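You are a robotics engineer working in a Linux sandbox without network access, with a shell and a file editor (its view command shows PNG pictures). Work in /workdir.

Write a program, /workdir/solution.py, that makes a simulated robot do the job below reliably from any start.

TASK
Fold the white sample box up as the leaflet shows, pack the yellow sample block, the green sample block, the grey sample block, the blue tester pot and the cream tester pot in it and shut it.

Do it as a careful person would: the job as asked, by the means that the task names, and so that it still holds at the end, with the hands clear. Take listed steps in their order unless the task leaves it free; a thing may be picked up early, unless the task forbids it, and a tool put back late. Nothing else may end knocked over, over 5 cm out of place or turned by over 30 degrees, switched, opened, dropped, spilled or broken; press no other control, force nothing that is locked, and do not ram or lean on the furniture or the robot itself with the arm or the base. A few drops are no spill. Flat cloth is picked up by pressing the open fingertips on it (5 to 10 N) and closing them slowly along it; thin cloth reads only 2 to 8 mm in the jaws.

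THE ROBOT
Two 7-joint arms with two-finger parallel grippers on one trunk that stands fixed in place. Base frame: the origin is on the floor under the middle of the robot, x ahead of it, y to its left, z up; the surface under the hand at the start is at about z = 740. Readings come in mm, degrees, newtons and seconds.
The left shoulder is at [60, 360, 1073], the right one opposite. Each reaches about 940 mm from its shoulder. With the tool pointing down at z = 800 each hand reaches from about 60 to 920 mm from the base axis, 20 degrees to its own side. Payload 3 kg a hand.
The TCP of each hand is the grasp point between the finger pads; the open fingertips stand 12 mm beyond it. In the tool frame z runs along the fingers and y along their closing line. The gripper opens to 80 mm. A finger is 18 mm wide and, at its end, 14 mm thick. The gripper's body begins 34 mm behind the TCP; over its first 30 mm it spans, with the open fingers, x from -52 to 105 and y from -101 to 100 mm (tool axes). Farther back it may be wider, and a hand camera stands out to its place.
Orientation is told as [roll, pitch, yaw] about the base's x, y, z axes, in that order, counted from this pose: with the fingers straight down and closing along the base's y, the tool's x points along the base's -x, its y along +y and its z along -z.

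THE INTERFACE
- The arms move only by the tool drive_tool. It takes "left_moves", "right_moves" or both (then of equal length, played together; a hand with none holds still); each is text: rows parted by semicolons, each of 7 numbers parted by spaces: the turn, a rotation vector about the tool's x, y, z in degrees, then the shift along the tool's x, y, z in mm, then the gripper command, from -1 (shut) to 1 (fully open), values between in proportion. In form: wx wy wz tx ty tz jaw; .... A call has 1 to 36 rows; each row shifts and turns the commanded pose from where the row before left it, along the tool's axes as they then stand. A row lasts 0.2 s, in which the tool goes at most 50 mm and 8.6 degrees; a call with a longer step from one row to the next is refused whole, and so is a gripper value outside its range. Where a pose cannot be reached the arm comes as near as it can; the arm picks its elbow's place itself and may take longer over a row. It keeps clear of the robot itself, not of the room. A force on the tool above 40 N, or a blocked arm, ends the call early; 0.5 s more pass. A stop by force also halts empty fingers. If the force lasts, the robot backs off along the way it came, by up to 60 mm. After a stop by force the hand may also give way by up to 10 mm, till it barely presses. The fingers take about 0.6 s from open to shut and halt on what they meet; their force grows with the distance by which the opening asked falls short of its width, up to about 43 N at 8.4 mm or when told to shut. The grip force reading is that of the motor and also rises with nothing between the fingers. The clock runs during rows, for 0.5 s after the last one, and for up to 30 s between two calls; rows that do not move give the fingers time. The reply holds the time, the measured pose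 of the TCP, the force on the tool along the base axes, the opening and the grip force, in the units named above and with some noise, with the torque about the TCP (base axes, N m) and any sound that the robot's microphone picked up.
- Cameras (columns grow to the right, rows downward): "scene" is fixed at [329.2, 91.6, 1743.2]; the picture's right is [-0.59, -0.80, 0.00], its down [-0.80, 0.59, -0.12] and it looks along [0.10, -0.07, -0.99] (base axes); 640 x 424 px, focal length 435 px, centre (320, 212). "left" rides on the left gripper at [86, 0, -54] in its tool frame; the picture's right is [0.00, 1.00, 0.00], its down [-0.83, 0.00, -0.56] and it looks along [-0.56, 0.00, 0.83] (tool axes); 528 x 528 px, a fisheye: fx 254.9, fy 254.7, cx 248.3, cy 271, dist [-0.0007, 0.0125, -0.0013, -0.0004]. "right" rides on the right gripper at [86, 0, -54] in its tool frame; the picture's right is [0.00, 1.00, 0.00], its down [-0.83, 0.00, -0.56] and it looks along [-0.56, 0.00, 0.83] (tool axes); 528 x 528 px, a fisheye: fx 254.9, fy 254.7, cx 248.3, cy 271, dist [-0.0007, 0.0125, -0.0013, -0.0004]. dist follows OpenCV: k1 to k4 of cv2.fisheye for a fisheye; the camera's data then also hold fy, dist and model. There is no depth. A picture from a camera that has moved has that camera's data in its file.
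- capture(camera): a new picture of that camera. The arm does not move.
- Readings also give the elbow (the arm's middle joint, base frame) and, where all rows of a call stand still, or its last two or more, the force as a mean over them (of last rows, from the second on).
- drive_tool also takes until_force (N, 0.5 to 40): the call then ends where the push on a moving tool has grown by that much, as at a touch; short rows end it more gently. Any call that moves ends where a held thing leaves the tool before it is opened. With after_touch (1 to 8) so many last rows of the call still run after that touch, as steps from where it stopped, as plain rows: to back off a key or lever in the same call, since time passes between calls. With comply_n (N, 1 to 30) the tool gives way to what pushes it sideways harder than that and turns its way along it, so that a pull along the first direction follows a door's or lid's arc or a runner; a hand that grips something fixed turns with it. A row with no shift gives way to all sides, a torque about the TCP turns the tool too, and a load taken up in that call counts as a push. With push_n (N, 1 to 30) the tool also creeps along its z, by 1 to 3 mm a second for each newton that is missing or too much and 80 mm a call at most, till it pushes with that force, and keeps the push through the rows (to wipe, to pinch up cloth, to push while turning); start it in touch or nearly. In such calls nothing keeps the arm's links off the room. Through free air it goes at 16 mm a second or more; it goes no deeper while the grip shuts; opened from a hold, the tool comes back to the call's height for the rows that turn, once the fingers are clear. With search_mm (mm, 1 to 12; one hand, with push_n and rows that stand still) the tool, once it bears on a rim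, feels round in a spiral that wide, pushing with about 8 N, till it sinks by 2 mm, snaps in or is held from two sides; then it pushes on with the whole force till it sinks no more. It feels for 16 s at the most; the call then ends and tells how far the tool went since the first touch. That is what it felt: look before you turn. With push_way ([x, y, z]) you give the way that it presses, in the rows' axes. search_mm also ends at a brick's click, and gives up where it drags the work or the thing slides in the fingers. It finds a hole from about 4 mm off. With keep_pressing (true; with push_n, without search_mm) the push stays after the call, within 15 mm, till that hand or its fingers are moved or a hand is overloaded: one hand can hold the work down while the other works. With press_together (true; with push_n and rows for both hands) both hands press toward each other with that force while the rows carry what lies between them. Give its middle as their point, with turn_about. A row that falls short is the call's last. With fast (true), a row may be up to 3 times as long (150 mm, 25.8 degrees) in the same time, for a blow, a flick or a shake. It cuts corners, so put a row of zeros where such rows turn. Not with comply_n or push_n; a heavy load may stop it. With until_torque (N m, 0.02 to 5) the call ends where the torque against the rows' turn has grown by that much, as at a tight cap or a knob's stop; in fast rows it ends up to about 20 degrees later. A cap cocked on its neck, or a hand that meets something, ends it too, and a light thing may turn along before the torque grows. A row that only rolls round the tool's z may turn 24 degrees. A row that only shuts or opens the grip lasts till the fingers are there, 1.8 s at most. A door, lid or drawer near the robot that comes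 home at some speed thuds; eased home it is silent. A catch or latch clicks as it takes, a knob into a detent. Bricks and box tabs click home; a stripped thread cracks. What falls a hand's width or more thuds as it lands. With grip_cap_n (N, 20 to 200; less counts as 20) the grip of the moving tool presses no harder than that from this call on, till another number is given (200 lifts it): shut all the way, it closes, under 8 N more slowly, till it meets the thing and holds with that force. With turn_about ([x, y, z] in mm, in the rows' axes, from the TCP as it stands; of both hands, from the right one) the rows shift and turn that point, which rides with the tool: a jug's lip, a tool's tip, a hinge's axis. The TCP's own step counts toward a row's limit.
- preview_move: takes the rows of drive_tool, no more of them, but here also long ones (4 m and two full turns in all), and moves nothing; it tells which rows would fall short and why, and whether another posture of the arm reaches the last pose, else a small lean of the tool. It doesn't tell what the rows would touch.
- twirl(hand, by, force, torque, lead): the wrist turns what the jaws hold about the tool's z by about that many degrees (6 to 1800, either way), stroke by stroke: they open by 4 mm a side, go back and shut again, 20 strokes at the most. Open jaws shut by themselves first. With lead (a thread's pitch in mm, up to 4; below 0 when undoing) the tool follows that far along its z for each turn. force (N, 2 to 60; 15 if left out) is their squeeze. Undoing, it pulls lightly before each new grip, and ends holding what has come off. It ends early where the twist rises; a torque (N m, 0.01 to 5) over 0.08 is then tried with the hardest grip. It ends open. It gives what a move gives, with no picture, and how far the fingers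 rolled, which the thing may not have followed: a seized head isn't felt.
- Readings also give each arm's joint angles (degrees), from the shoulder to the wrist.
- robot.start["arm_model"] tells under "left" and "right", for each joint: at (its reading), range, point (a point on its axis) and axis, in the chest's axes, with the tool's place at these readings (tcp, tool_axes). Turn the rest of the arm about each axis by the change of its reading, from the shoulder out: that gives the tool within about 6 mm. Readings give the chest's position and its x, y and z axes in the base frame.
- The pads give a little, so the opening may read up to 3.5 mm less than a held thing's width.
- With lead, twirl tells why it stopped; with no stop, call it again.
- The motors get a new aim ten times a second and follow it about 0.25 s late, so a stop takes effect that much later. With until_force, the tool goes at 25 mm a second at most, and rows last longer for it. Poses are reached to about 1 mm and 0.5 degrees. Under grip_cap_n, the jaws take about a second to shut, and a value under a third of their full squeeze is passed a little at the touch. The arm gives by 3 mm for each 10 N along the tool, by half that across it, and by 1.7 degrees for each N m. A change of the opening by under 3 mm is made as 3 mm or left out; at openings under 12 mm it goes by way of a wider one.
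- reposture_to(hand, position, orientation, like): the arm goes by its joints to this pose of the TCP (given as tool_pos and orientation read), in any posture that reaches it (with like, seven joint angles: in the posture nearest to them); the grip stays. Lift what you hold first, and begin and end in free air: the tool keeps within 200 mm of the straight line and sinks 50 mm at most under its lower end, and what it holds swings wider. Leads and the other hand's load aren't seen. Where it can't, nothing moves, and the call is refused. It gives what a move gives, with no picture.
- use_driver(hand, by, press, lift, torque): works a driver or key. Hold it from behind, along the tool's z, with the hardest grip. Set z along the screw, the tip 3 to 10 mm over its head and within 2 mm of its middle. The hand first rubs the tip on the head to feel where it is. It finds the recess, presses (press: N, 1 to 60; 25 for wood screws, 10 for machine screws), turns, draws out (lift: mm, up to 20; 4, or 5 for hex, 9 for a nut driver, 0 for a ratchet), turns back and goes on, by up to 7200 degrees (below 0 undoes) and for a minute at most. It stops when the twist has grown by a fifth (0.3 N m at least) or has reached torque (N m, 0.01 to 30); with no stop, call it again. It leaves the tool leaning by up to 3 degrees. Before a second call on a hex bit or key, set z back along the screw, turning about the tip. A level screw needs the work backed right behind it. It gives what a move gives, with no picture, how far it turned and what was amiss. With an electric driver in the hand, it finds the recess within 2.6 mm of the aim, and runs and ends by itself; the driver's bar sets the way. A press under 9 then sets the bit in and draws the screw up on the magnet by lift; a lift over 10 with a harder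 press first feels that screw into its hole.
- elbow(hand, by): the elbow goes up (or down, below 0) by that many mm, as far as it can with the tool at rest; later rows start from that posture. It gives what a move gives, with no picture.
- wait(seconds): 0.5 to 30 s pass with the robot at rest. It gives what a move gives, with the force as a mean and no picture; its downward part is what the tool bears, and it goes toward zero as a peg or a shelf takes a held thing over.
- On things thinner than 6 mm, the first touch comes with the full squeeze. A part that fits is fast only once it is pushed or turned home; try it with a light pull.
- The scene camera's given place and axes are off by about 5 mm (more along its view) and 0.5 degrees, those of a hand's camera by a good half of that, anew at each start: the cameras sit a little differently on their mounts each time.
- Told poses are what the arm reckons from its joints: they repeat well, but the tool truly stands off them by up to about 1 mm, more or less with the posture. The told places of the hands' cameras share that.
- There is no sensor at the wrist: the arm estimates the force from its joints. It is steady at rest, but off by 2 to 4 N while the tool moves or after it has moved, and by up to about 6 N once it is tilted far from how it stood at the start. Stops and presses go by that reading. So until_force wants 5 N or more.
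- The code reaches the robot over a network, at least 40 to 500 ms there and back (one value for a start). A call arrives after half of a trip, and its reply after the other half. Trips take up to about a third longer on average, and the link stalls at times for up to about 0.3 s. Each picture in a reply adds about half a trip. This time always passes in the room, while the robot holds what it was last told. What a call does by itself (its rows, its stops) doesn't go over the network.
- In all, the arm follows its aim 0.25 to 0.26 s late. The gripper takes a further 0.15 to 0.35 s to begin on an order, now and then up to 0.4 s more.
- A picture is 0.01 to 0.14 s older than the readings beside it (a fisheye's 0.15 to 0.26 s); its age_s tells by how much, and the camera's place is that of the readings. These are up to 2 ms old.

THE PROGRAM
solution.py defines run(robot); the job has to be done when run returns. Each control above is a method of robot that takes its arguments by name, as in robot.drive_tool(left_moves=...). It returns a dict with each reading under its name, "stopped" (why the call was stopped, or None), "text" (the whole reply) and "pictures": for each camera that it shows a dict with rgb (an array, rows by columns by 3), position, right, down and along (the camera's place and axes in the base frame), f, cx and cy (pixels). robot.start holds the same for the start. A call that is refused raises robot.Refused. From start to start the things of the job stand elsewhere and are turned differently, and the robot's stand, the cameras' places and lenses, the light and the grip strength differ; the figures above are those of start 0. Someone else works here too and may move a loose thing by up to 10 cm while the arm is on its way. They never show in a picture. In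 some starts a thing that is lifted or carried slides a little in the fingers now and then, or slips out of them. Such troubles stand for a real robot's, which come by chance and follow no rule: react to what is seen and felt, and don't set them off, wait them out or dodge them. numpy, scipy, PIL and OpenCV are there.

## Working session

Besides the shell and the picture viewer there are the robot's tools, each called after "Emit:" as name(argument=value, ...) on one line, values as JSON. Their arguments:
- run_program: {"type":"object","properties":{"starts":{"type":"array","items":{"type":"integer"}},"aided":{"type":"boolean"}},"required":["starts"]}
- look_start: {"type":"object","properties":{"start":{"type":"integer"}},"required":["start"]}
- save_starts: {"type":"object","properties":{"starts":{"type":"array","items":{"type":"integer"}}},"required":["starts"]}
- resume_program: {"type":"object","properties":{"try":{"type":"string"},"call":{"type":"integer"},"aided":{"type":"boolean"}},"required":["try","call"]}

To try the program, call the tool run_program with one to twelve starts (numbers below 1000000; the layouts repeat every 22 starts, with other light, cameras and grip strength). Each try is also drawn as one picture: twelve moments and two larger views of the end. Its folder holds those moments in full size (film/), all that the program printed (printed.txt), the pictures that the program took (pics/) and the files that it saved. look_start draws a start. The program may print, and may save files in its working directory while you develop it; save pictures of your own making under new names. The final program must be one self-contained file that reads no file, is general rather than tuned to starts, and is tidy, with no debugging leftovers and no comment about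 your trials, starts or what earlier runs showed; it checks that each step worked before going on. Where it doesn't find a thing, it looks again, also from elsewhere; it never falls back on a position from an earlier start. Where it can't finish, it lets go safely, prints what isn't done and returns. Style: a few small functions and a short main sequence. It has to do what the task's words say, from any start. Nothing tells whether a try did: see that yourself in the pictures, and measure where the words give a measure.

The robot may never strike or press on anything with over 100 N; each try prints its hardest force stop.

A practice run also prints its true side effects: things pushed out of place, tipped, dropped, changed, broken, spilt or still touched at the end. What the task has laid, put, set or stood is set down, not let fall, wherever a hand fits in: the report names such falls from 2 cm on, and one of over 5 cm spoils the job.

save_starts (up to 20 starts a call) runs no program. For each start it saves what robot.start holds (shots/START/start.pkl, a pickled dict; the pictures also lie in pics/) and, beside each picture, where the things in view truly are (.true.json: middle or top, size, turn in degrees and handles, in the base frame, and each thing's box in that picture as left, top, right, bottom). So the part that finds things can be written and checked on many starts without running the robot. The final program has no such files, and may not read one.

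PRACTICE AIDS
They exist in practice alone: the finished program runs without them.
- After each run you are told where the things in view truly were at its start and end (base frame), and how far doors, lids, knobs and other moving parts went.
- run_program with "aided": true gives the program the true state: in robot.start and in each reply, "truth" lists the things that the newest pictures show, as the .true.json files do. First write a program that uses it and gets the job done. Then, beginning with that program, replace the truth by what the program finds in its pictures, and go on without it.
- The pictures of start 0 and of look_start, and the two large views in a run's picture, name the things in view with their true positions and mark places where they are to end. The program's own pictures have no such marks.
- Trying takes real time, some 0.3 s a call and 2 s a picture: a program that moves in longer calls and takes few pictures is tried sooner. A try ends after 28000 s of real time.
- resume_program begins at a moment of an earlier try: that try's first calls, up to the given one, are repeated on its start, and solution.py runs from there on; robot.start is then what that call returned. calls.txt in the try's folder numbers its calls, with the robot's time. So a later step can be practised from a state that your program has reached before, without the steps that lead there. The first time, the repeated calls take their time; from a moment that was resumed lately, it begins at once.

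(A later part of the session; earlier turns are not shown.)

View /tmp/open.png

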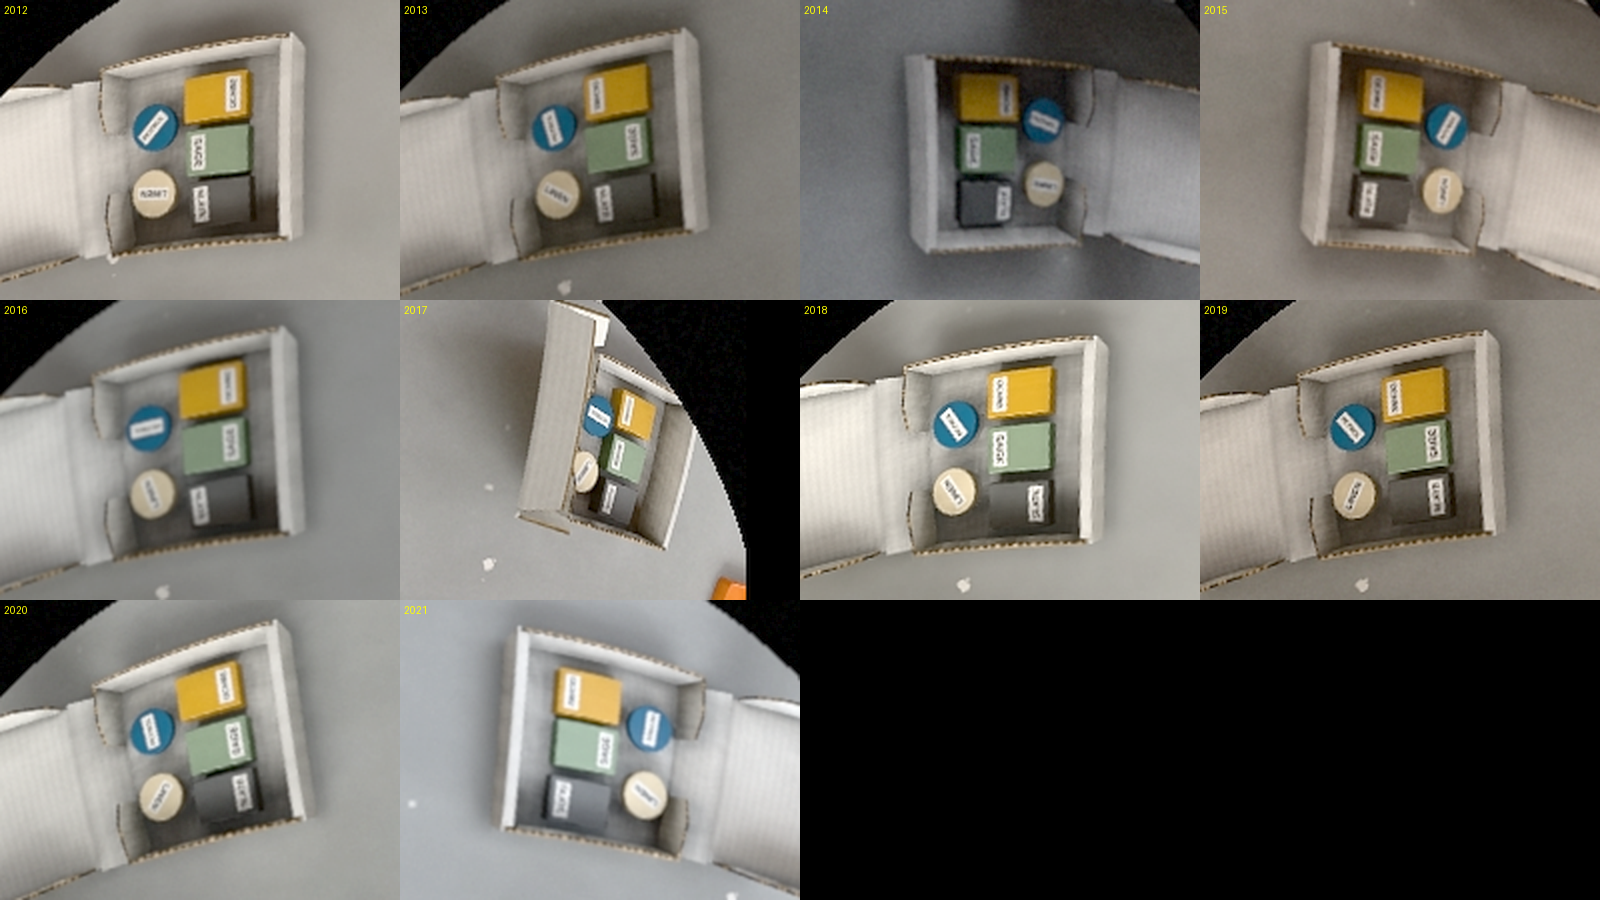

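View /tmp/shut.png

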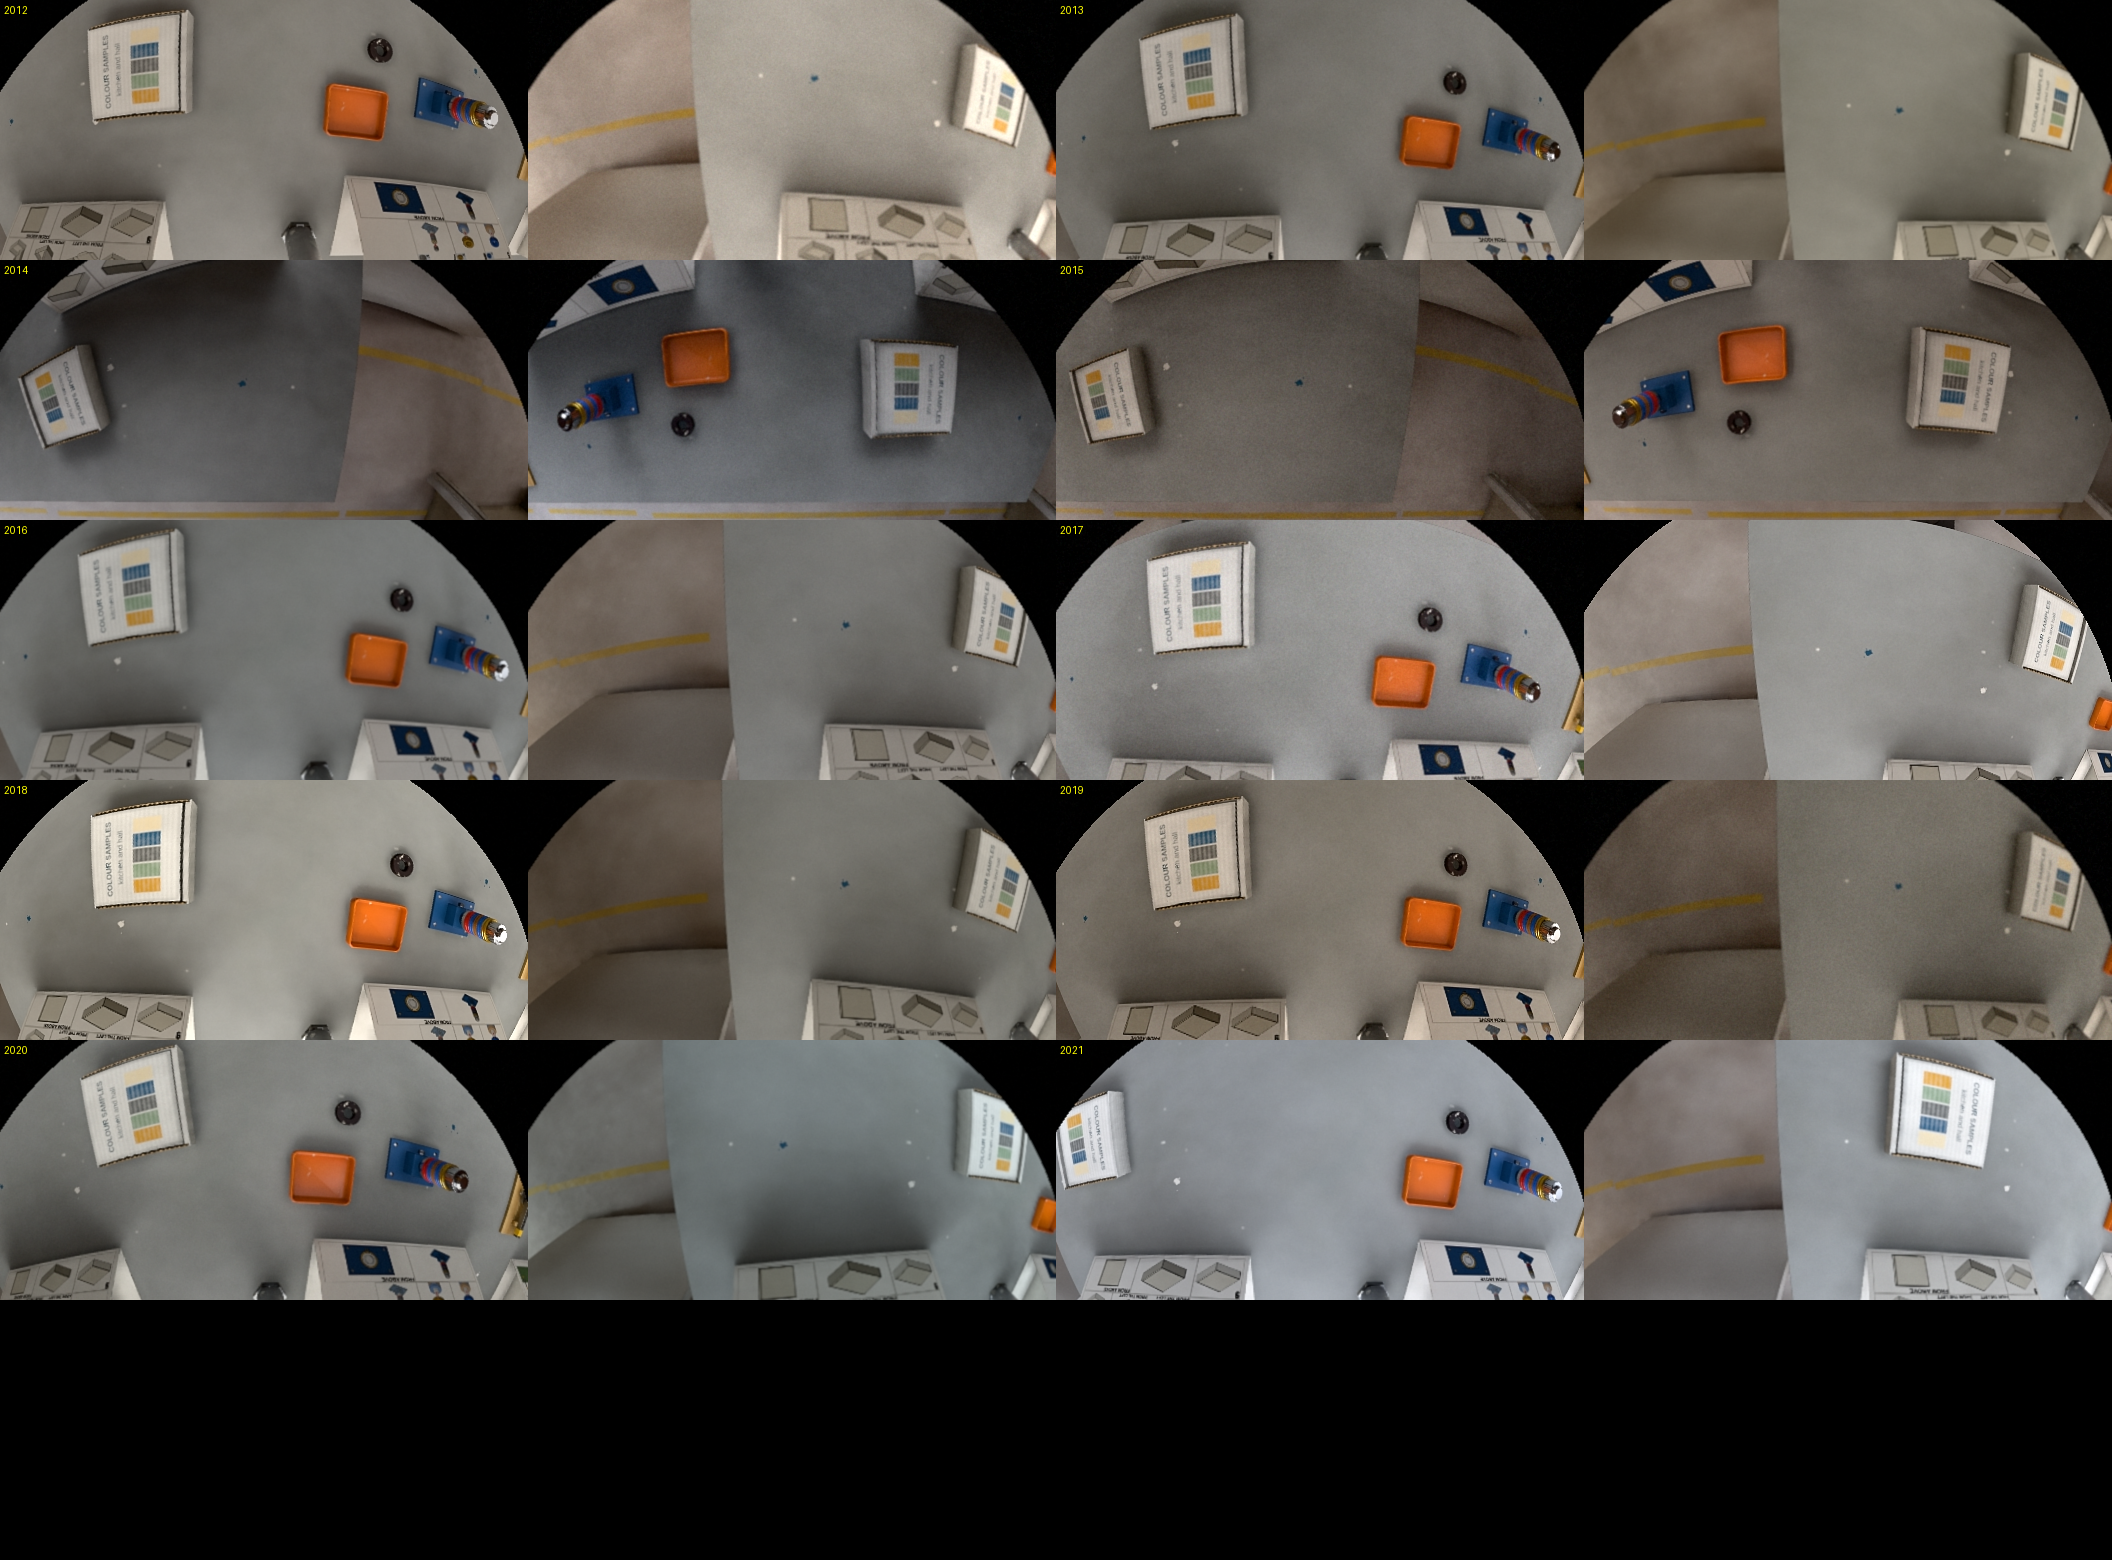

